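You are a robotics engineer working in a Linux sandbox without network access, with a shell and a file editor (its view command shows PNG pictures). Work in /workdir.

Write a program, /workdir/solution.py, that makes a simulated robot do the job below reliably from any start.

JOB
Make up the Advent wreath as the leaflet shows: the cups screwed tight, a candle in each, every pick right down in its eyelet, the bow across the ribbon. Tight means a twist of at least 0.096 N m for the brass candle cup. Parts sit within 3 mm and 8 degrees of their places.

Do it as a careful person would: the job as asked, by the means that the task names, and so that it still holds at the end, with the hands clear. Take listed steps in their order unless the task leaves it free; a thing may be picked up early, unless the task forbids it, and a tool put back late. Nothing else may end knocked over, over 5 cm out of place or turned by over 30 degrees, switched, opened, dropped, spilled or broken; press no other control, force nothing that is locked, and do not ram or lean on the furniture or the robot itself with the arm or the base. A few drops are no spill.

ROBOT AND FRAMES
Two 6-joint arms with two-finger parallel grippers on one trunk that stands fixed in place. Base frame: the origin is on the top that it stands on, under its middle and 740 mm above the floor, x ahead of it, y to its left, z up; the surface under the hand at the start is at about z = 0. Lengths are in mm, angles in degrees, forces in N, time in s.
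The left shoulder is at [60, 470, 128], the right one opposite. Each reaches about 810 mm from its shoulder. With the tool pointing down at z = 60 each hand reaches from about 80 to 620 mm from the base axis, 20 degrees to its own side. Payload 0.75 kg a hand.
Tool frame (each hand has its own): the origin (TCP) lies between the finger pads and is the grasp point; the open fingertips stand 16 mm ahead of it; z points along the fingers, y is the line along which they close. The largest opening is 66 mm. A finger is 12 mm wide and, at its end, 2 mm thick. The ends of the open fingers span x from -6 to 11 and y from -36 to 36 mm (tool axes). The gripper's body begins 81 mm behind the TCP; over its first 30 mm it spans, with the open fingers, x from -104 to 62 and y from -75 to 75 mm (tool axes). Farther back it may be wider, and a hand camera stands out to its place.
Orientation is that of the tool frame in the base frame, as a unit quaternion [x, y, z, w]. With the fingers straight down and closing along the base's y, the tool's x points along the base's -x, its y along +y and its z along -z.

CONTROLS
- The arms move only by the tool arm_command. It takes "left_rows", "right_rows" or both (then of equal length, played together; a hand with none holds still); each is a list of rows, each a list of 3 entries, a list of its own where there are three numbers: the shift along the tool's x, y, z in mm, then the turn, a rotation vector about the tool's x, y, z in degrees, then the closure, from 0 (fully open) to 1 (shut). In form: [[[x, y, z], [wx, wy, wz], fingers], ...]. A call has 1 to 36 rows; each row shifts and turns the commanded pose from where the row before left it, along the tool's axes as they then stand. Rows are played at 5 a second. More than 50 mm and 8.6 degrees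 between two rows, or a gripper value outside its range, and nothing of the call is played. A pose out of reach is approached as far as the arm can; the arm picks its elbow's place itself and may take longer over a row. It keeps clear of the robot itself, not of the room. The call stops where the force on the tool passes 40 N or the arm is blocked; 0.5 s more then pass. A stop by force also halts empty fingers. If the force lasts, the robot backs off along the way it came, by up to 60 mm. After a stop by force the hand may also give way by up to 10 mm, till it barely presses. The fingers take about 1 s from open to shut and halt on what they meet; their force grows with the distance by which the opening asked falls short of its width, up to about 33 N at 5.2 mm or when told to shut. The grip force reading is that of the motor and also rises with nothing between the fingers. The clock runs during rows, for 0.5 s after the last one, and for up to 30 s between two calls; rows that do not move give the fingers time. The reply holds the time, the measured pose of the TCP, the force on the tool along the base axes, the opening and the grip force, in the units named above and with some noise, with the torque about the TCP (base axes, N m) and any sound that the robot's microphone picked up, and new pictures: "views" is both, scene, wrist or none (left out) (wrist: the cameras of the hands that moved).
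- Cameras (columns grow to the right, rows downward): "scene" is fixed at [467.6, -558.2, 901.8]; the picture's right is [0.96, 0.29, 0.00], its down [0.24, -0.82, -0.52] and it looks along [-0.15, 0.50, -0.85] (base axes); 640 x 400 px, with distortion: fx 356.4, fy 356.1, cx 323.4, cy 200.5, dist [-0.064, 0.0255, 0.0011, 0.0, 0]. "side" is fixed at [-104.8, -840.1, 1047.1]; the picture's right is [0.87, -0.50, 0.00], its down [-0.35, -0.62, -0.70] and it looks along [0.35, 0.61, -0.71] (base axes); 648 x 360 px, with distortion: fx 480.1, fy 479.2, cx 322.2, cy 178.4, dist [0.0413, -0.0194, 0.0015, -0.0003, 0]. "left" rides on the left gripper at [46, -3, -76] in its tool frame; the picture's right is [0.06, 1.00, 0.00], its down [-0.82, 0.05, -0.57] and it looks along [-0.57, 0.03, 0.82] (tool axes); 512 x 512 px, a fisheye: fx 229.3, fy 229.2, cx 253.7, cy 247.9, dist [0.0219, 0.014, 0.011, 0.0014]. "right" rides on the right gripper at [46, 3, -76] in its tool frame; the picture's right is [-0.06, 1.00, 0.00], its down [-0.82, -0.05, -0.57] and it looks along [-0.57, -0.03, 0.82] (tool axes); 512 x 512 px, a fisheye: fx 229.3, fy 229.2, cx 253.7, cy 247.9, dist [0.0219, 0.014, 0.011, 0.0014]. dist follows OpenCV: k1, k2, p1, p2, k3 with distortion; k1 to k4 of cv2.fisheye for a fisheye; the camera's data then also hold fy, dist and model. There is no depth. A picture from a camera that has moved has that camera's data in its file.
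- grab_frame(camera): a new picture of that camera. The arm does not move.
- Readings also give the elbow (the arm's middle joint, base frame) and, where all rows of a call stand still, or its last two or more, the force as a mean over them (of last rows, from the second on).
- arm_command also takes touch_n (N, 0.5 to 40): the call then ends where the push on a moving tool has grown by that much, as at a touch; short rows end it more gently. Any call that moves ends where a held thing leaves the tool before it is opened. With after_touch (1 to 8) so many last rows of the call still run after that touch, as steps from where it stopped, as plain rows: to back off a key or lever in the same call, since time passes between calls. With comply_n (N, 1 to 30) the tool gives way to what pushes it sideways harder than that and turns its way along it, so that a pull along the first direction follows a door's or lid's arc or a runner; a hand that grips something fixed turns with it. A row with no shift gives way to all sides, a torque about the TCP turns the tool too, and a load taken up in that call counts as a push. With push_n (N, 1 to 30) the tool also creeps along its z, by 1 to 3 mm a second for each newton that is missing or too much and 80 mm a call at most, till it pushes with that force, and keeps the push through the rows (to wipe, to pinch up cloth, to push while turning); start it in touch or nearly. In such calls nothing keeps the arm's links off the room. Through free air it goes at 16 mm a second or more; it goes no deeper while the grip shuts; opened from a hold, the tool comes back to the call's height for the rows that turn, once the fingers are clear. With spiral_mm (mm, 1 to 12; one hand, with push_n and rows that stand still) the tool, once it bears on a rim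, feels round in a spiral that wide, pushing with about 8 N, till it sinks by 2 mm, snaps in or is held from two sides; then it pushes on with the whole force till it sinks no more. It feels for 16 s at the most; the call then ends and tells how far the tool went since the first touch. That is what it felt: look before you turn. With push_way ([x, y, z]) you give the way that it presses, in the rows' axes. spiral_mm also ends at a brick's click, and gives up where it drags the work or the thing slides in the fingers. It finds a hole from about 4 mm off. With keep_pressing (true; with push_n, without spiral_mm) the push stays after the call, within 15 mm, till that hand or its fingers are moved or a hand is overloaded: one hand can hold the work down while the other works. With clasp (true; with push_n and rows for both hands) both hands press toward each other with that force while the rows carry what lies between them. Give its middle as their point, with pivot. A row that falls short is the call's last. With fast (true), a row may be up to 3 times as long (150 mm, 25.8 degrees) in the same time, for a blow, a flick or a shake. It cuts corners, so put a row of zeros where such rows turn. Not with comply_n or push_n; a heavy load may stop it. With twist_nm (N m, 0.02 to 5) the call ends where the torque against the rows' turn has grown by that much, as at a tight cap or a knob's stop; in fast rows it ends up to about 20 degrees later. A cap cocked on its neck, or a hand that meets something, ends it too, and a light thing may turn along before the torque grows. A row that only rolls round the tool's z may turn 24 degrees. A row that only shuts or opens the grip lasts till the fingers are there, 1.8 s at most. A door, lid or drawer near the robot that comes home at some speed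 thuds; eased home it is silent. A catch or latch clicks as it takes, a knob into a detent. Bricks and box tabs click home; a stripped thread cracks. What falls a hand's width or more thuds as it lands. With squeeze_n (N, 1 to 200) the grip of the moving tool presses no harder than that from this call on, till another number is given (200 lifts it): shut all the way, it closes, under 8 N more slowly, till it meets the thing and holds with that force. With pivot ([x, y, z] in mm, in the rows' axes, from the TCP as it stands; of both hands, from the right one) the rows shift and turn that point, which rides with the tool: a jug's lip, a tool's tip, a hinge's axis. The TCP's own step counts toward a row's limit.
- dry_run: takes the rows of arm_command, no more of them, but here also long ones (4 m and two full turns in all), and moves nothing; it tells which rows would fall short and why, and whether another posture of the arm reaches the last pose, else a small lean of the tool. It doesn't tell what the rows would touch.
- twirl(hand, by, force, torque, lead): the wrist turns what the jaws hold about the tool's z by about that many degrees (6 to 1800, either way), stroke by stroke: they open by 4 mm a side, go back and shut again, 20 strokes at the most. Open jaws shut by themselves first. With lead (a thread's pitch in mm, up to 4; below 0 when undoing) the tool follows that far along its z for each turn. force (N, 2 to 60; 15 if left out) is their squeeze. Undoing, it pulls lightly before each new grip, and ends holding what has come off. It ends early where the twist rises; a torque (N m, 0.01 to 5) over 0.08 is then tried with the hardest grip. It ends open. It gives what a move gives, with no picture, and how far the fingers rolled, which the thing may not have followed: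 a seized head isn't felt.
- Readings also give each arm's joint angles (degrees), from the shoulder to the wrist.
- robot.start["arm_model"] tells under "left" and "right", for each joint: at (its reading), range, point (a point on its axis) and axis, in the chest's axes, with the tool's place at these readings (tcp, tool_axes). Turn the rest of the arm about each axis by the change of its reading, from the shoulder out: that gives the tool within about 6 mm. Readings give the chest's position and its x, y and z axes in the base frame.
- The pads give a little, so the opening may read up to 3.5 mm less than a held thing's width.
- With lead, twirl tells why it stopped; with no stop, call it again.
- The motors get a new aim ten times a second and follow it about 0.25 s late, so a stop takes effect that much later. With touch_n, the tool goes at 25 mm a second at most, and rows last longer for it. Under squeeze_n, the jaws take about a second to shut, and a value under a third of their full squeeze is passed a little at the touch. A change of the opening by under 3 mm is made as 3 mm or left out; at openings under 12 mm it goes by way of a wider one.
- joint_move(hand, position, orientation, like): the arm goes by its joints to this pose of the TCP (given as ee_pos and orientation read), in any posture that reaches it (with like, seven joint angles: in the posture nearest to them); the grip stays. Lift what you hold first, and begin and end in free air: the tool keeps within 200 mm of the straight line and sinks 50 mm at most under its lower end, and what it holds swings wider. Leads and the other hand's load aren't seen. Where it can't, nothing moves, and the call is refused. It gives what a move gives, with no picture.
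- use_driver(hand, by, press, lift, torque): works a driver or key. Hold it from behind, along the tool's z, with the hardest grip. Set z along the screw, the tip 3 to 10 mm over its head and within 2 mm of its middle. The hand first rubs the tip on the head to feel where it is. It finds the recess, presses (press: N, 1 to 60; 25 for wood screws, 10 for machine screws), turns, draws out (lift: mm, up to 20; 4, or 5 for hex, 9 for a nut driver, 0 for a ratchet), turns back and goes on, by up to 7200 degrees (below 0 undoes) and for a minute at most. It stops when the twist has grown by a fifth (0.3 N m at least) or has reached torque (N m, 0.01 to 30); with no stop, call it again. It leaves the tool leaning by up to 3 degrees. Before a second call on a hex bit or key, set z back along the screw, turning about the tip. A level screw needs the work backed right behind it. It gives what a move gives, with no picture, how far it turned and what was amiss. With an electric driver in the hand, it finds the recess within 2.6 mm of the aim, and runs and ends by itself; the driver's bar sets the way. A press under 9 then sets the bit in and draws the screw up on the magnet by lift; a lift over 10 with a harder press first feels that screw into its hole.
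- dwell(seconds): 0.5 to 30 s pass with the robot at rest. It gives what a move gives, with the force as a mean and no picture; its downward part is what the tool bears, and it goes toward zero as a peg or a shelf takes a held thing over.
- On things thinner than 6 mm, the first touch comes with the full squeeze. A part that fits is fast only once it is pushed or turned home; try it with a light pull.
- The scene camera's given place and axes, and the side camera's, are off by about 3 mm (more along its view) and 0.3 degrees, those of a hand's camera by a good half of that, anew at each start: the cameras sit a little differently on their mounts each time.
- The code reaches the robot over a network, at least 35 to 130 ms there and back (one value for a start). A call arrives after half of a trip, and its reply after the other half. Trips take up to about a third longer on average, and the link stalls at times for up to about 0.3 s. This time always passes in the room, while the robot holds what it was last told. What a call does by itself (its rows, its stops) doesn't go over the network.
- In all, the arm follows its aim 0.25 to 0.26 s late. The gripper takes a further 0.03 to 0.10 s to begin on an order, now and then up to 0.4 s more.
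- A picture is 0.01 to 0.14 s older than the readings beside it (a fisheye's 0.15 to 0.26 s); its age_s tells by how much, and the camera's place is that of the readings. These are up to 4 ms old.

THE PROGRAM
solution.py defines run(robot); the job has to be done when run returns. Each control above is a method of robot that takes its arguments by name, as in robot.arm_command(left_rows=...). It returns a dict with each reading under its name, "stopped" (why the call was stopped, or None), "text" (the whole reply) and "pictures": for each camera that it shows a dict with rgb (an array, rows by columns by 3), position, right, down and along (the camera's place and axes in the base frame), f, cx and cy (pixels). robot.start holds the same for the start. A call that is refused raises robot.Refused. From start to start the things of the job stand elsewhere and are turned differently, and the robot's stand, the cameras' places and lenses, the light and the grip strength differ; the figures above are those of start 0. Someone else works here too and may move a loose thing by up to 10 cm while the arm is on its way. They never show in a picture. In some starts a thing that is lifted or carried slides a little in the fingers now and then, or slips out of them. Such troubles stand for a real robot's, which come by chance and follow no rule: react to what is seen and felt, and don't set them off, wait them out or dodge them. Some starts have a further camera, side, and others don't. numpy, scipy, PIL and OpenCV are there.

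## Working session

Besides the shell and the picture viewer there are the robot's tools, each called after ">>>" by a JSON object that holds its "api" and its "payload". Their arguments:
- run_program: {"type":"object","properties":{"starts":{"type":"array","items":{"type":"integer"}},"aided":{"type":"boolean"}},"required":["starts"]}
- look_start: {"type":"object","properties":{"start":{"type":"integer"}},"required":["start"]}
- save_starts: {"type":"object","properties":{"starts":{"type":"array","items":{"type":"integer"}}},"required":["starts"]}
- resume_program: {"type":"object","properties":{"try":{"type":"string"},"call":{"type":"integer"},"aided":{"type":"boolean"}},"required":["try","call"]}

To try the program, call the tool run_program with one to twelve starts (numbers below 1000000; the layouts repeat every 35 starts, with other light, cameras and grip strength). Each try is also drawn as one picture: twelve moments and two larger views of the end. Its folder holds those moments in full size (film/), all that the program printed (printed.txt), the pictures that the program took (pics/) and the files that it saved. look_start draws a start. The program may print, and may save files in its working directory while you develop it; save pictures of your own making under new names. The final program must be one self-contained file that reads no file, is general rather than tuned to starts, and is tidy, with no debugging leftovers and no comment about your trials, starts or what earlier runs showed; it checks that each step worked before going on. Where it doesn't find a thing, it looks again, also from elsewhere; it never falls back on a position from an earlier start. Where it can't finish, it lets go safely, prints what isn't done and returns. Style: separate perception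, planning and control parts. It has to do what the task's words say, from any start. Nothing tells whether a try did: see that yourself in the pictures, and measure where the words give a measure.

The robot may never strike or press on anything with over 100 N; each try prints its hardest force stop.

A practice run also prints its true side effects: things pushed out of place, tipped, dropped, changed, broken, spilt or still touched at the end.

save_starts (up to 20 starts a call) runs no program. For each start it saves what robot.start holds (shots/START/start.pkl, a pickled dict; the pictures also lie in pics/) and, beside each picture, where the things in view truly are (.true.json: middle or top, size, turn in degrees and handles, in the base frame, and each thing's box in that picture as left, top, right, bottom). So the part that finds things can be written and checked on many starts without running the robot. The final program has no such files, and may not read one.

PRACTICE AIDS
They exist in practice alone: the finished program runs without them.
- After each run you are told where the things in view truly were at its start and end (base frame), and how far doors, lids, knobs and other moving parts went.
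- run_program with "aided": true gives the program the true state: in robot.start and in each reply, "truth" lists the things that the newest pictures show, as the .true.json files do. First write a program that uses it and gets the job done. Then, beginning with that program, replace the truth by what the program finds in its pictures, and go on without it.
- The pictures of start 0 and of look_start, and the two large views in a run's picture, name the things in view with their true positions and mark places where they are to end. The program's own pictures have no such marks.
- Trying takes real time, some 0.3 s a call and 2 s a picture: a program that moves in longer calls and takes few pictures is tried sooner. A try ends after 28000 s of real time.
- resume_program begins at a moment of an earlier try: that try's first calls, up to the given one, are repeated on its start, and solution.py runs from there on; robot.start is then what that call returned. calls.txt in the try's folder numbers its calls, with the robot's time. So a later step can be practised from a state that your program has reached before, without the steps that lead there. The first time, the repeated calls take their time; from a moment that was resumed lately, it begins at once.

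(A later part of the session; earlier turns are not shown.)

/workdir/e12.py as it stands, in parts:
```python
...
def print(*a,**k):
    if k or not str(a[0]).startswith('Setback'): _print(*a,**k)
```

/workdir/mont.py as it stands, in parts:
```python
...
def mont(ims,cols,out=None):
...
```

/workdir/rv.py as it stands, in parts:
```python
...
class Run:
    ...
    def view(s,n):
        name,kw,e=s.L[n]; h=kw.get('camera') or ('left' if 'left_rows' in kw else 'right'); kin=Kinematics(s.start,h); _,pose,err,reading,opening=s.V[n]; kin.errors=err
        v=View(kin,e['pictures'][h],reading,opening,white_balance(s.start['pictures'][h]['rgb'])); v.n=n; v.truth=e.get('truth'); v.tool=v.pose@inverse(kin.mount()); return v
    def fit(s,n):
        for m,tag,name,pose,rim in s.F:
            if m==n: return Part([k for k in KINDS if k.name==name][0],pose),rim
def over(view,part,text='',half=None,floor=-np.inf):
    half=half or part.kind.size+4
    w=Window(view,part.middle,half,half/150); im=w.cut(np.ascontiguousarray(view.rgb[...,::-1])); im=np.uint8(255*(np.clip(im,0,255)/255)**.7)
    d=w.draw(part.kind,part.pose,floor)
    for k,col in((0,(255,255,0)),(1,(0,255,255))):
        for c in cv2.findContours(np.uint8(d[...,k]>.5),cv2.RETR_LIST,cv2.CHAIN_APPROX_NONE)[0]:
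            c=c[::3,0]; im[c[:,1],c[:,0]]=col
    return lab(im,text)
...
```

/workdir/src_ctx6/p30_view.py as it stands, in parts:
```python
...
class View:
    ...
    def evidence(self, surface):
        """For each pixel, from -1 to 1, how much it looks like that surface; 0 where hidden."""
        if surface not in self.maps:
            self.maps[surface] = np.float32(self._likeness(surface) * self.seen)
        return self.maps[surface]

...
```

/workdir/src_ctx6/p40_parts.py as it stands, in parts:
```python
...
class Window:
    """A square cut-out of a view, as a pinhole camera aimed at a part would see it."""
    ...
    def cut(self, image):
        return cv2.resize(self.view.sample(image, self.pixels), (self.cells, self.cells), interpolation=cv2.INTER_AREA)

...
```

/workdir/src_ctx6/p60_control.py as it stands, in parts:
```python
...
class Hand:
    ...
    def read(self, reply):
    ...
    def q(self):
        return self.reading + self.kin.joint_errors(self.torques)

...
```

```bash
cd /workdir && cat > ex.py <<'E'
import sys,re,glob,numpy as np
np.set_printoptions(precision=1,suppress=True,linewidth=200)
num=lambda s:np.array([float(x) for x in re.findall(r'-?\d+\.?\d*',s)])
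for d in sorted(glob.glob('runs/%s_*'%sys.argv[1])):
    L=open(d+'/dev.txt').read().split('\n'); o={}; odd=[]
    for a,b in zip(L,L[1:]):
        m=re.match(r'(\d+) \d+ +examine (.*?) \[(.*?)\] T(\d+) q(\S+)',a); t=re.match(r'.*TRUE .*? \[(.*?)\] yaw \S+ tilt (\d+)',b)
        if m and t:
            e=num(m[3])-num(t[1])
            if abs(int(m[4])-int(t[2]))>5 or int(t[2])>5: odd.append(f'{m[1]}:{m[2]} T{m[4]}/{t[2]} q{m[5]}')
            else: o.setdefault(m[2][:4],[]).append(e[2]-{'cup':0,'pine':7,'gold':10,'red ':10,'bow':9,'cand':-1}[m[2][:4]])
    print(d[14:],' '.join(k+str(np.round(v).astype(int)) for k,v in o.items()),odd)
E
python ex.py 022; cat src/p40_parts.py
```

```text
0 cup[-1 -2 -3 -3] pine[-2 -1] gold[0 1] red [0 0] bow[0] cand[ 0  1 -3] ['686:cup T28/28 q0.77', '864:cup T55/54 q0.78', '921:cup T56/54 q0.80', '978:cup T56/55 q0.80']
1 cup[-1  1  0 -1] pine[0 0] gold[1 3] red [1 1] bow[3] cand[3 4 4 5] ['766:cup T31/30 q0.81']
12 cup[-1 -1  0 -2] pine[-1 -3] gold[1 0] red [-2 -1] bow[3] cand[3 4 4 5] ['320:cup T30/28 q0.84']
14 cup[-4 -2 -3 -4 -4] gold[ 0  0  0  0 -1  0  0  0  0  0  0  0  0  0  0  0 -1  0  0  0  0  1  0  0] ['965:gold bauble T99/0 q0.64', '1017:gold bauble T107/0 q0.63', '1069:gold bauble T96/0 q0.66', '1121:gold bauble T113/0 q0.65', '1183:gold bauble T90/0 q0.65', '1235:gold bauble T108/0 q0.67', '1287:gold bauble T105/0 q0.66', '1339:gold bauble T97/0 q0.65', '1401:gold bauble T111/0 q0.66', '1453:gold bauble T109/0 q0.65', '1505:gold bauble T92/0 q0.64', '1557:gold bauble T100/0 q0.66']
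16 cup[-2 -1 -1 -1 -2] pine[0 0] gold[0 2] red [0 0] cand[4 3 3 3] ['1055:bow T158/0 q0.30', '1206:bow T28/34 q0.86']
2 cup[ 2 -2 -2] pine[-3 -2] gold[0] red [-2 -1] bow[2] cand[2 2 2 2] ['391:cup T140/0 q0.59', '891:gold bauble T68/70 q0.81']
23 cup[-1 -1 -2] pine[0 0] gold[0 1] ['357:cup T33/32 q0.89', '1097:gold bauble T67/69 q0.69', '1141:red bauble T68/66 q0.87', '1210:red bauble T69/69 q0.90']
3 cup[-1 -1] pine[-3 -1] gold[0 0] red [-1 -1] bow[1] cand[2 2 1] ['359:cup T68/0 q0.64', '416:cup T67/0 q0.67', '473:cup T67/0 q0.68', '531:cup T147/0 q0.73', '1146:candle T90/90 q0.97']
7 cup[-3  0 -2 -1] pine[-2 -1] gold[0] red [-1 -1] bow[2] cand[1 2 1 2] ['866:gold bauble T76/70 q0.83', '970:gold bauble T68/69 q0.72']
8 cup[-1 -2 -2  0 -3] pine[-3] gold[-1] red [-2 -2] bow[1] cand[2 2 2 2] ['768:cup T53/54 q0.81', '984:pine cone T71/70 q0.57', '1035:gold bauble T69/70 q0.70', '1289:gold bauble T66/70 q0.71', '1554:gold bauble T56/56 q0.71']

# ======================================================================================
# Perception: the parts
# ======================================================================================

class Window:
    """A square cut-out of a view, as a pinhole camera aimed at a part would see it."""

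    FINE = 3

    def __init__(self, view, centre, half, cell):
        self.view, self.cell, self.cells = view, cell, 2 * int(half / cell)
        self.eye = view.pose[:3, 3]
        self.rotation = axes(centre - self.eye, view.pose[:3, 0])
        self.focal = norm(centre - self.eye) / cell
        steps = (np.arange(2 * self.cells) - self.cells + 0.5) / 2
        u, v = np.meshgrid(steps, steps)
        self.pixels = view.project(self.eye + np.stack([u, v, np.full_like(u, self.focal)], -1) @ self.rotation.T)
        self.seen = self.cut(view.seen)

    def cut(self, image):
        return cv2.resize(self.view.sample(image, self.pixels), (self.cells, self.cells), interpolation=cv2.INTER_AREA)

    def draw(self, kind, pose, floor=-np.inf):
        """Coverage of each cell by the part's body and by its stem. What is below the floor is sunk in."""
        corners = place(pose, kind.corners)
        corners[:, 2] = np.maximum(corners[:, 2], floor)
        corners = (corners - self.eye) @ self.rotation
        flat = (corners[:, :2] * (self.focal / corners[:, 2:]) + self.cells / 2) * self.FINE - 0.5
        flat = np.int32(flat * 16 + 0.5)
        canvas = np.zeros((self.cells * self.FINE, self.cells * self.FINE, 2), np.uint8)
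        stem_in_front = pose[:3, 2] @ self.rotation[:, 2] > 0
        for piece, paint in kind.pieces if stem_in_front else kind.pieces[::-1]:
            cv2.fillConvexPoly(canvas, cv2.convexHull(flat[piece]), paint, cv2.LINE_8, 4)
        return np.float32(cv2.resize(canvas, (self.cells, self.cells), interpolation=cv2.INTER_AREA)) / 255


class Outline:
    """Compares a kind's outline with its colours in some views, and fits its pose to them."""

    def __init__(self, kind, views, centre, cell, slack=12.0):
        self.kind, self.cell = kind, cell
        self.windows = [Window(view, centre, kind.size + slack, cell) for view in views]
        self.targets, self.weights = [], []
        for window in self.windows:
            evidence = np.dstack([window.cut(window.view.evidence(surface)) for surface in (kind.colour, "stem")])
            target = (evidence / np.maximum(window.seen, 0.1)[..., None] + 1) / 2
            # Green that is too broad for a stem is fir, and tells nothing.
            fir = cv2.dilate(cv2.erode(np.uint8(target[..., 1] > 0.3), disc(6.5 / cell)), disc(11 / cell))
            stem = (0.5 + 0.5 * target[..., 1]) * (1 - fir) * kind.has_stem
            self.targets.append(blur(target, 0.8))
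            self.weights.append(np.dstack([np.ones_like(stem), stem]) * (window.seen > 0.9)[..., None] * cell)
        self.target, self.weight = (np.concatenate([a.ravel() for a in arrays]) for arrays in (self.targets, self.weights))

    def coverage(self, pose, floor):
        return np.concatenate([blur(window.draw(self.kind, pose, floor), 0.8).ravel() for window in self.windows])

    def gain(self, pose, floor=-np.inf):
        """Area in mm2 that the part explains at this pose, less the area that it covers wrongly."""
        coverage = self.coverage(pose, floor)
        return float(self.weight ** 2 @ (coverage * (2 * self.target - coverage)))

    def fit(self, pose, prior, spread, floor=-np.inf, rounds=8):
        """Pose that fits best, near the prior within that spread (mm and radians, along the base's axes)."""
        probes = np.diag([0.7 * self.cell] * 3 + [0.7 * self.cell / 20] * 3)
        stiffness = 3.0 * len(self.windows) / np.asarray(spread) ** 2
        for _ in range(rounds):
            coverage = self.coverage(pose, floor)
            slopes = np.array([(self.coverage(nudged(pose, probe), floor) - coverage) * self.weight / probe.sum() for probe in probes])
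            step = np.linalg.solve(slopes @ slopes.T + np.diag(stiffness),
                                   slopes @ ((self.target - coverage) * self.weight) + stiffness * difference(pose, prior))
            length = np.abs(step / probes.sum(0)).max()
            pose = nudged(pose, step * min(1.3, 4 / max(length, 1e-9)))
            if length < 0.1:
                break
        return pose

    def search(self, guesses, spread, floor, tries):
        """The fits that begin at the likeliest guesses, the best first."""
        guesses = sorted(guesses, key=lambda guess: -self.gain(guess, floor))
        return sorted((self.fit(guess, guess, spread, floor, rounds=10) for guess in guesses[:tries]), key=lambda fit: -self.gain(fit, floor))

    def stem_seen(self, pose):
        """Area in mm2 of green that lies within the stem's outline."""
        return sum(float((window.draw(self.kind, pose) * target * weight ** 2)[..., 1].sum())
                   for window, target, weight in zip(self.windows, self.targets, self.weights))

    def quality(self, pose, floor=-np.inf):
        """From -1 to 1: how well the body's colour fills its outline and ends there."""
        inside, around = np.zeros(2), np.zeros(2)
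        reach = np.ones((2 * int(2.5 / self.cell + 0.5) + 1,) * 2)
        for window, target, weight in zip(self.windows, self.targets, self.weights):
            body = window.draw(self.kind, pose, floor)[..., 0]
            near = cv2.dilate(body, reach)
            for total, zone in ((inside, body), (around, cv2.dilate(near, reach) - near)):
                total += (zone * weight[..., 0] * target[..., 0]).sum(), (zone * weight[..., 0]).sum()
        return float(inside[0] / (inside[1] + 20) - around[0] / (around[1] + 20))


def outline_points(view, kind, pose, floor):
    """Points of the part, in its own frame, that lie on its outline in the view, and the outline's normals there."""
    pixels = np.float32(view.project(place(pose, kind.corners)))
    covered = np.zeros_like(view.seen)
    points, normals = [], []
    for piece, _ in kind.pieces:
        hull = piece.start + cv2.convexHull(pixels[piece], returnPoints=False)[:, 0]
        cv2.fillConvexPoly(covered, np.int32(pixels[hull] * 16), 1, cv2.LINE_8, 4)
        hull = np.r_[hull, hull[0]]
        sides = np.diff(pixels[hull], axis=0)
        way = np.r_[0, np.cumsum(np.linalg.norm(sides, axis=1))]
        stops = np.arange(0.5, way[-1], 1.5)
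        points.append(np.column_stack([np.interp(stops, way, column) for column in kind.corners[hull].T]))
        normals.append(unit(sides[np.searchsorted(way, stops) - 1][:, ::-1] * (1, -1)))
    points, normals = np.concatenate(points), np.concatenate(normals)
    beside = view.project(place(pose, points)) + 2 * normals
    free = view.sample(view.seen - covered, beside[None])[0] > 0.7
    free &= place(pose, points)[:, 2] > floor + 1
    return points[free], normals[free]


def find_edges(view, pixels, normals, reach):
    """Distance along each normal to the clearest change of colour, and how far to trust it."""
    steps = np.arange(-2 * reach - 3, 2 * reach + 4) / 2
    profiles = view.sample(view.rgb, pixels[:, None] + normals[:, None] * steps[:, None])
    change = np.linalg.norm(profiles[:, 4:] - profiles[:, :-4], axis=2)
    best = 1 + (change * np.exp(-0.7 * (steps[2:-2] / reach) ** 2))[:, 1:-1].argmax(1)
    before, peak, after = (change[np.arange(len(best)), best + k] for k in (-1, 0, 1))
    offsets = steps[2:-2][best] + np.clip((after - before) / np.maximum(2 * peak - before - after, 1e-3), -2, 2) / 4
    return offsets, peak ** 2 / (peak ** 2 + 25 ** 2)


def fit_edges(kind, views, pose, prior, spread, floor=-np.inf, wander=0.01):
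    """Pose that lays the outline on the pictures' edges, and the share of it that has found one.

    Each picture may be off by about `wander` pixels as a whole.
    """
    probes = np.diag([0.3] * 3 + [0.01] * 3)
    shifts = np.zeros((len(views), 2))
    stiffness = np.r_[1 / np.asarray(spread) ** 2, np.full(shifts.size, wander ** -2)]
    for reach in (5, 5, 4, 3, 3, 2, 2, 2):
        slopes, offsets, trust = [], [], []
        for k, view in enumerate(views):
            points, normals = outline_points(view, kind, pose, floor)
            if len(points):
                pixels = view.project(place(pose, points))
                slope = np.zeros((len(points), len(stiffness)))
                for j, probe in enumerate(probes):
                    slope[:, j] = ((view.project(place(nudged(pose, probe), points)) - pixels) * normals).sum(1) / probe[j]
                slope[:, 6 + 2 * k:8 + 2 * k] = normals
                for collected, values in zip((slopes, offsets, trust), (slope, *find_edges(view, pixels + shifts[k], normals, reach))):
                    collected.append(values)
        if not slopes:
            return pose, 0.0
        slopes, offsets, trust = map(np.concatenate, (slopes, offsets, trust))
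        step, pull = np.zeros(len(stiffness)), stiffness * np.r_[difference(pose, prior), -shifts.ravel()]
        for _ in range(4):
            agreement = 1 / (1 + ((offsets - slopes @ step) / (0.15 * reach ** 1.7)) ** 2)
            weighted = slopes.T * trust * agreement
            step = np.linalg.solve(weighted @ slopes + np.diag(stiffness), weighted @ offsets + pull)
        pose, shifts = nudged(pose, step[:6]), shifts + step[6:].reshape(-1, 2)
    return pose, float(agreement @ trust / len(trust))


class Part:
    """A part that has been seen."""

    def __init__(self, kind, pose, quality=1.0):
        self.kind, self.pose, self.quality = kind, pose, quality

    @property
    def middle(self):
        return self.pose[:3, 3]

    @property
    def tip(self):
        return place(self.pose, self.kind.tip)

    @property
    def tilt(self):
        return between(self.pose[:3, 2], UP)


UPRIGHT = np.r_[20, 20, 20, np.array([0.3, 0.3, 60]) * DEG]
ANY_WAY = np.r_[20, 20, 20, np.array([40, 40, 40]) * DEG]


def floor_of(part):
    """Height below which a loose part is hidden: a standing candle is sunk in its rack."""
    return RACK_Z if part.kind is CANDLE and part.tilt < 10 * DEG else -np.inf


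def views_of(views, point, most):
    """The nearest views that show the point and what is round it."""
    around = point + 12 * np.r_[np.eye(3), -np.eye(3)]
    showing = [view for view in views if view.sample(view.seen, view.project(around)[None]).mean() > 0.6]
    return sorted(showing, key=lambda view: norm(view.pose[:3, 3] - point))[:most]


def attitudes(kind):
    """Rotations that spread over all the ways in which that kind can lie."""
    count = 150 if kind.round and kind.has_stem else 40
    tilts = [turn(level(2.39996 * k) * np.arccos(1 - 2 * k / (count - 1))) for k in range(count)]
    return [tilt @ turn(UP * spin) for tilt in tilts for spin in kind.spins]


def recognise(kind, views, point, lying):
    """Fits of that kind near the point, standing or else lying: pairs of the area explained and the part."""
    floor, spread, tries = (-np.inf, ANY_WAY, 5) if lying else (RACK_Z if kind is CANDLE else -np.inf, UPRIGHT, 2)
    rotations = attitudes(kind) if lying else [turn(UP * spin) for spin in kind.spins]
    lengthwise = 0.5 * kind.size * (UP if kind.round else X)
    for shares in ((-1, 0, 1), (0,)):
        outline = Outline(kind, views, point, 2.0, slack=8 * len(shares))
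        guesses = [frame(point + share * rotation @ lengthwise, rotation) for rotation in rotations for share in shares]
        fits = outline.search(guesses, spread, floor, tries)
        point = fits[0][:3, 3]
        for pose in fits:
            if -7 < place(pose, kind.corners)[:, 2].min() < (25 if floor > 0 else 70):
                yield outline.gain(pose, floor) / len(views), Part(kind, pose, outline.quality(pose, floor))


def coloured_spots(views, colour, middle, reach):
    """Points near the middle where all views agree on that colour, the clearest first."""
    size, cells, heights = 4.0, int(reach / 4.0), (12, 24, 36, 48, 62)
    layers = []
    for z in heights:
        both = [view.from_above(np.dstack([view.evidence(colour), view.seen]), middle, cells, size, z) for view in views]
        evidence, seen = np.moveaxis(sum(both), -1, 0)
        layers.append(evidence / (seen + 0.3) * (seen > 1.5))
    filled = blur(np.dstack(layers), 1.3)
    best = filled.max(2)
    spots = []
    while best.max() > 0.15:
        i, j = np.unravel_index(best.argmax(), best.shape)
        column = np.maximum(filled[i, j] - 0.7 * best[i, j], 0)
        spots.append(np.r_[middle[:2] + (np.array([i, j]) - cells) * size, column @ heights / column.sum()])
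        cv2.circle(best, (int(j), int(i)), 5, 0, -1)
    return spots


def measure(kind, views, guess, spread, floor=-np.inf):
    """The part near a guess of its pose, fitted by its colour and then by its edges."""
    pose = guess
    for cell, slack in ((2.0, 16), (1.0, 4)):
        outline = Outline(kind, views, pose[:3, 3], cell, slack)
        pose = outline.fit(pose, guess, spread, floor)
    pose, _ = fit_edges(kind, views, pose, guess, spread, floor, wander=1.5 if len(views) > 1 else 0.01)
    return Part(kind, pose, outline.quality(pose, floor))


HELD_SPREAD = np.r_[4, 0.7, 4, np.array([6, 12, 6]) * DEG]


def measure_held(view, held):
    """The part between the fingers, in the tool frame, and whether it shows which way it points."""
    views, kind = [view.of_load(held.kind)], held.kind
    outline = Outline(kind, views, held.middle, 1.0, 12)
    guesses = [nudged(held.pose, np.r_[0, 0, 0, Y * angle * DEG]) for angle in (0, -12, 12, -28, 28)]
    fits = [outline.fit(guess, held.pose, HELD_SPREAD) for guess in guesses]
    pose, prior = max(fits, key=lambda fit: outline.gain(fit) - 3 * norm(difference(fit, held.pose) / HELD_SPREAD) ** 2), held.pose
    other = outline.search([frame(pose[:3, 3], attitude) for attitude in attitudes(kind)], 2 * HELD_SPREAD, -np.inf, 3)[0]
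    if outline.gain(other) > 1.03 * outline.gain(pose) + 20:
        pose = prior = other
    pose, _ = fit_edges(kind, views, pose, prior, HELD_SPREAD)
    # One view tells little of distance and lean, so a part that has hardly moved is taken to be where it was.
    if norm(difference(pose, held.pose) / HELD_SPREAD) < 2.2:
        askew = 0.5 if kind.round and kind.has_stem else 0.02
        pose, _ = fit_edges(kind, views, pose, held.pose, HELD_SPREAD * (0.1, 0.5, 0.1, askew, 0.05, askew))
    return Part(kind, pose, outline.quality(pose)), kind not in BAUBLES or outline.stem_seen(pose) > 8


def identify(views, point, colour):
    """The likeliest part of that colour near the point, or None."""
    best = (0.0, None)
    for kind, lying in itertools.product([kind for kind in KINDS if kind.colour == colour], (False, True)):
        for gain, part in recognise(kind, views, point, lying):
            if part.quality > 0.45:
                best = max(best, (gain * (0.97 if lying else 1) - 15 * lying, part), key=lambda option: option[0])
    return best[1]
```

```bash
cd /workdir && cat rv.py lib.py fv.py ed.py && sed -n 1,135p src/p30_view.py
```

```text
# rebuild the views and fits of a run
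from lib import *
import glob
def _stream(p):
    out=[]
    if not glob.glob(p): return out
    with open(p,'rb') as f:
        while True:
            try: out.append(pickle.load(f))
            except EOFError: return out
class Run:
    def __init__(s,run):
        s.L={n:(name,kw,e) for n,name,kw,e in load(run)}; d=sorted(glob.glob(f'/workdir/runs/{run}*'),key=len)[0]
        s.start=s.L[0][2]; s.V={v[0]:v for v in _stream(d+'/views.pkl')}; s.F=_stream(d+'/fits.pkl')
        import os
        if os.path.exists(d+'/start.pkl'): s.start=pickle.load(open(d+'/start.pkl','rb'))
    def view(s,n):
        name,kw,e=s.L[n]; h=kw.get('camera') or ('left' if 'left_rows' in kw else 'right'); kin=Kinematics(s.start,h); _,pose,err,reading,opening=s.V[n]; kin.errors=err
        v=View(kin,e['pictures'][h],reading,opening,white_balance(s.start['pictures'][h]['rgb'])); v.n=n; v.truth=e.get('truth'); v.tool=v.pose@inverse(kin.mount()); return v
    def fit(s,n):
        for m,tag,name,pose,rim in s.F:
            if m==n: return Part([k for k in KINDS if k.name==name][0],pose),rim
def over(view,part,text='',half=None,floor=-np.inf):
    half=half or part.kind.size+4
    w=Window(view,part.middle,half,half/150); im=w.cut(np.ascontiguousarray(view.rgb[...,::-1])); im=np.uint8(255*(np.clip(im,0,255)/255)**.7)
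    d=w.draw(part.kind,part.pose,floor)
    for k,col in((0,(255,255,0)),(1,(0,255,255))):
        for c in cv2.findContours(np.uint8(d[...,k]>.5),cv2.RETR_LIST,cv2.CHAIN_APPROX_NONE)[0]:
            c=c[::3,0]; im[c[:,1],c[:,0]]=col
    return lab(im,text)
np.set_printoptions(precision=1,suppress=True,linewidth=200)
import glob
log=keep=show=state=tr=lambda *a,**k:None
for _f in sorted(glob.glob('/workdir/src/p*.py')): exec(compile(open(_f).read(),_f,'exec'))
from dev import load
from mont import mont,lab
import pickle,json,sys,time
# fv.py run first-last [tags] [cols]: montage of fit overlays
import sys,glob,cv2
from mont import *
ims=[]
for run in sys.argv[1].split(','):
  for f in sorted(glob.glob(f'runs/{run}/fit/*.*')):
    n,tag=f.split('/')[-1][:-4].split('_')
    if any(int(p.split('-')[0])<=int(n)<=int(p.split('-')[-1]) for p in sys.argv[2].split(',')) and (len(sys.argv)<4 or sys.argv[3]=='all' or tag in sys.argv[3].split(',')): ims.append(cv2.resize(cv2.imread(f),(240,240)))
mont(ims[:42],min(len(ims),int(sys.argv[4]) if len(sys.argv)>4 else 6),'v/a.png'); print(len(ims))
def sub(f,a,b):
    f='/workdir/src/'+f if not f.startswith('/') else f
    import glob; f=glob.glob(f+'*')[0]
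    s=open(f).read(); assert s.count(a)==1,(f,a,s.count(a)); open(f,'w').write(s.replace(a,b))
def between(f,a,b,new):
    """replace from marker a up to (not including) marker b"""
    import glob; f=glob.glob('/workdir/src/'+f+'*')[0]
    s=open(f).read(); assert s.count(a)==1,(f,a,s.count(a)); i=s.index(a); j=s.index(b,i+1) if b else len(s); open(f,'w').write(s[:i]+new+s[j:])
# ======================================================================================
# Perception: pictures
# ======================================================================================

def ramp(values, middle, width):
    return np.clip((values - middle) / width, -1, 1)


def blur(image, sigma):
    return cv2.GaussianBlur(image, (0, 0), sigma)


def disc(radius):
    return cv2.getStructuringElement(cv2.MORPH_ELLIPSE, (2 * round(radius) + 1,) * 2)


class View:
    """A hand camera's picture with the arm's state at that moment."""

    def __init__(self, kin, picture, reading, opening, balance):
        self.kin, self.reading, self.opening = kin, reading, opening
        self.torques = kin.weight_torques(reading)
        self.rgb = blur(picture["rgb"].astype(np.float32), 0.7) * balance
        logs = np.log(self.rgb + 8)
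        self.warmth, self.yellowness = logs[..., 0] - logs[..., 1], logs[..., 1] - logs[..., 2]
        self.maps = {}
        self.update()

    def camera(self, errors=None):
        return self.kin.forward(self.reading + self.kin.joint_errors(self.torques, errors)) @ self.kin.mount(errors)

    def update(self):
        """Take up the arm's latest calibration."""
        self._set_pose(self.camera(), with_fingers=True)

    def _set_pose(self, pose, with_fingers):
        self.pose, self.maps = pose, {}
        self.seen = np.zeros(self.warmth.shape, np.float32)
        cv2.circle(self.seen, np.int32(self.kin.lens.centre), 250, 1, -1)
        self.seen[410:] = 0
        if with_fingers:
            self.hide_fingers(pose @ inverse(self.kin.mount()), self.opening)

    def of_load(self, kind):
        """The same view in the tool frame. The fingers only hide what is wider than their opening."""
        view = copy.copy(self)
        view._set_pose(self.kin.mount(), with_fingers=kind in (CUP, BOW))
        return view

    def hide_fingers(self, tool, opening):
        for body, side in itertools.product(FINGER, (1, -1)):
            points = np.concatenate([np.linspace(a, b, 4) for a, b in itertools.combinations(body, 2)])
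            self._hide_hull(np.int32(np.round(self.project(place(tool, (points + Y * opening / 2) * (1, side, 1))))))

    def hide(self, part):
        pixels = np.int32(np.round(self.project(place(part.pose, part.kind.corners))))
        for piece, _ in part.kind.pieces:
            self._hide_hull(pixels[piece])

    def _hide_hull(self, pixels):
        hull = cv2.convexHull(pixels)
        cv2.fillConvexPoly(self.seen, hull, 0)
        cv2.polylines(self.seen, [hull], True, 0, 5)

    def project(self, points, pose=None):
        pose = self.pose if pose is None else pose
        return self.kin.lens.pixels((np.asarray(points) - pose[:3, 3]) @ pose[:3, :3])

    def rays(self, pixels):
        return self.kin.lens.rays(pixels) @ self.pose[:3, :3].T

    def on_plane(self, pixels, z):
        rays = self.rays(pixels)
        return self.pose[:3, 3] + rays * ((z - self.pose[2, 3]) / np.minimum(rays[..., 2:], -1e-3))

    def evidence(self, surface):
        """For each pixel, from -1 to 1, how much it looks like that surface; 0 where hidden."""
        if surface not in self.maps:
            self.maps[surface] = np.float32(self._likeness(surface) * self.seen)
        return self.maps[surface]

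    def _likeness(self, surface):
        warmth, yellowness = self.warmth, self.yellowness
        if surface == "fitting":
            return np.minimum(ramp(warmth, -0.08, 0.14), ramp(np.maximum(yellowness, 0) - warmth, -0.22, 0.14))
        if surface == "fir":
            return ramp(-warmth, 0.12, 0.1)
        if surface == "mat":
            return np.minimum(ramp(-warmth, 0.01, 0.03), ramp(-yellowness, 0.02, 0.03))
        if surface == "table":
            return np.minimum.reduce([ramp(warmth, 0.04, 0.03), ramp(-warmth, -0.22, 0.03), ramp(-yellowness, -0.2, 0.03)])
        if surface == "wood":
            wood = np.minimum.reduce([ramp(yellowness, 0.19, 0.03), ramp(-yellowness, -0.6, 0.05), ramp(warmth, 0.03, 0.03)])
            return np.maximum(wood, np.minimum(ramp(warmth, 0.2, 0.03), 0))
        if surface == "stem":
            return np.minimum(ramp(yellowness - warmth, 0.2, 0.12), ramp(-warmth, 0.02, 0.04))
        if surface == "red":
            score = ramp(warmth - 1.5 * np.maximum(yellowness, -0.03), 0.28, 0.14)
            score = np.maximum(score, np.minimum(ramp(self.rgb[..., 0], 200, 25), ramp(-yellowness, -0.03, 0.03)).clip(-1, 0))
        elif surface == "gold":
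            score = np.minimum(ramp(yellowness, 0.58, 0.12), ramp(warmth, 0.0, 0.06))
        else:
            warmth, hue = blur(warmth, 1), blur(warmth - yellowness, 1)
            brown = np.minimum.reduce([ramp(warmth, 0.17, 0.05), ramp(hue, -0.04, 0.04), ramp(-hue, -0.2, 0.06)])
            return cv2.morphologyEx(brown, cv2.MORPH_OPEN, np.ones((5, 5)))
        return cv2.morphologyEx(score, cv2.MORPH_CLOSE, np.ones((3, 3)))

    def sample(self, image, pixels):
        pixels = pixels.astype(np.float32)
        return cv2.remap(image, pixels[..., 0], pixels[..., 1], cv2.INTER_LINEAR)

    def from_above(self, image, middle, cells, size, z):
        """The image laid onto a level plane: a grid of x (rows) by y (columns) round the middle."""
        steps = np.arange(-cells, cells + 1) * size
        x, y = np.meshgrid(middle[0] + steps, middle[1] + steps, indexing="ij")
        return self.sample(image, self.project(np.stack([x, y, np.full_like(x, z)], -1)))


def white_balance(rgb):
    """Gains that give the blue-grey work mat its usual colour."""
    pixels = blur(rgb.astype(np.float32), 2)[::3, ::3].reshape(-1, 3)
    pixels = pixels[(pixels.min(1) > 60) & (pixels.max(1) < 1.35 * pixels.min(1))]
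    blueness = pixels[:, 2] / pixels[:, 0]
    mat = np.median(pixels[blueness > np.percentile(blueness, 95) - 0.06], axis=0)
    return (np.array([0.93, 1.0, 1.08]) * mat[1] / mat).astype(np.float32)


# ======================================================================================
# Perception: the ring
# ======================================================================================

def band_kernel(inside, outside, size):
    """Filter that answers 1 where a band of radii is positive and the bands round it are negative."""
    cells = int(outside[-1][1] / size) + 1
    radius = np.hypot(*np.mgrid[-cells:cells + 1, -cells:cells + 1]) * size
```

```bash
cd /workdir && cat > ex2.py <<'E'
# ex2.py run:n ... : the examine views ending at call n, with fit and colour evidence
from rv import *
ims=[]; R={}
for a in sys.argv[1:]:
    run,n=a.split(':'); r=R.get(run) or R.setdefault(run,Run(run)); n=int(n)
    for m,tag,*_ in [f for f in r.F if n-12<f[0]<=n][-3:]:
        v=r.view(m); p,_=r.fit(m); ims.append(cv2.resize(over(v,p,f'{run[4:]} {m}',45),(210,210)))
        w=Window(v,p.middle,45,45/105); e=w.cut(v.evidence(p.kind.colour)); s=w.cut(v.evidence('stem')); ims.append(cv2.resize(np.uint8(np.dstack([e,np.maximum(e,s),e])*127+128),(210,210)))
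mont(ims,6,'v/a.png')
E
python ex2.py 022_start3:359 022_start3:531 022_start2:391 022_start14:965 022_start16:1055
```

```text
(no output)
```

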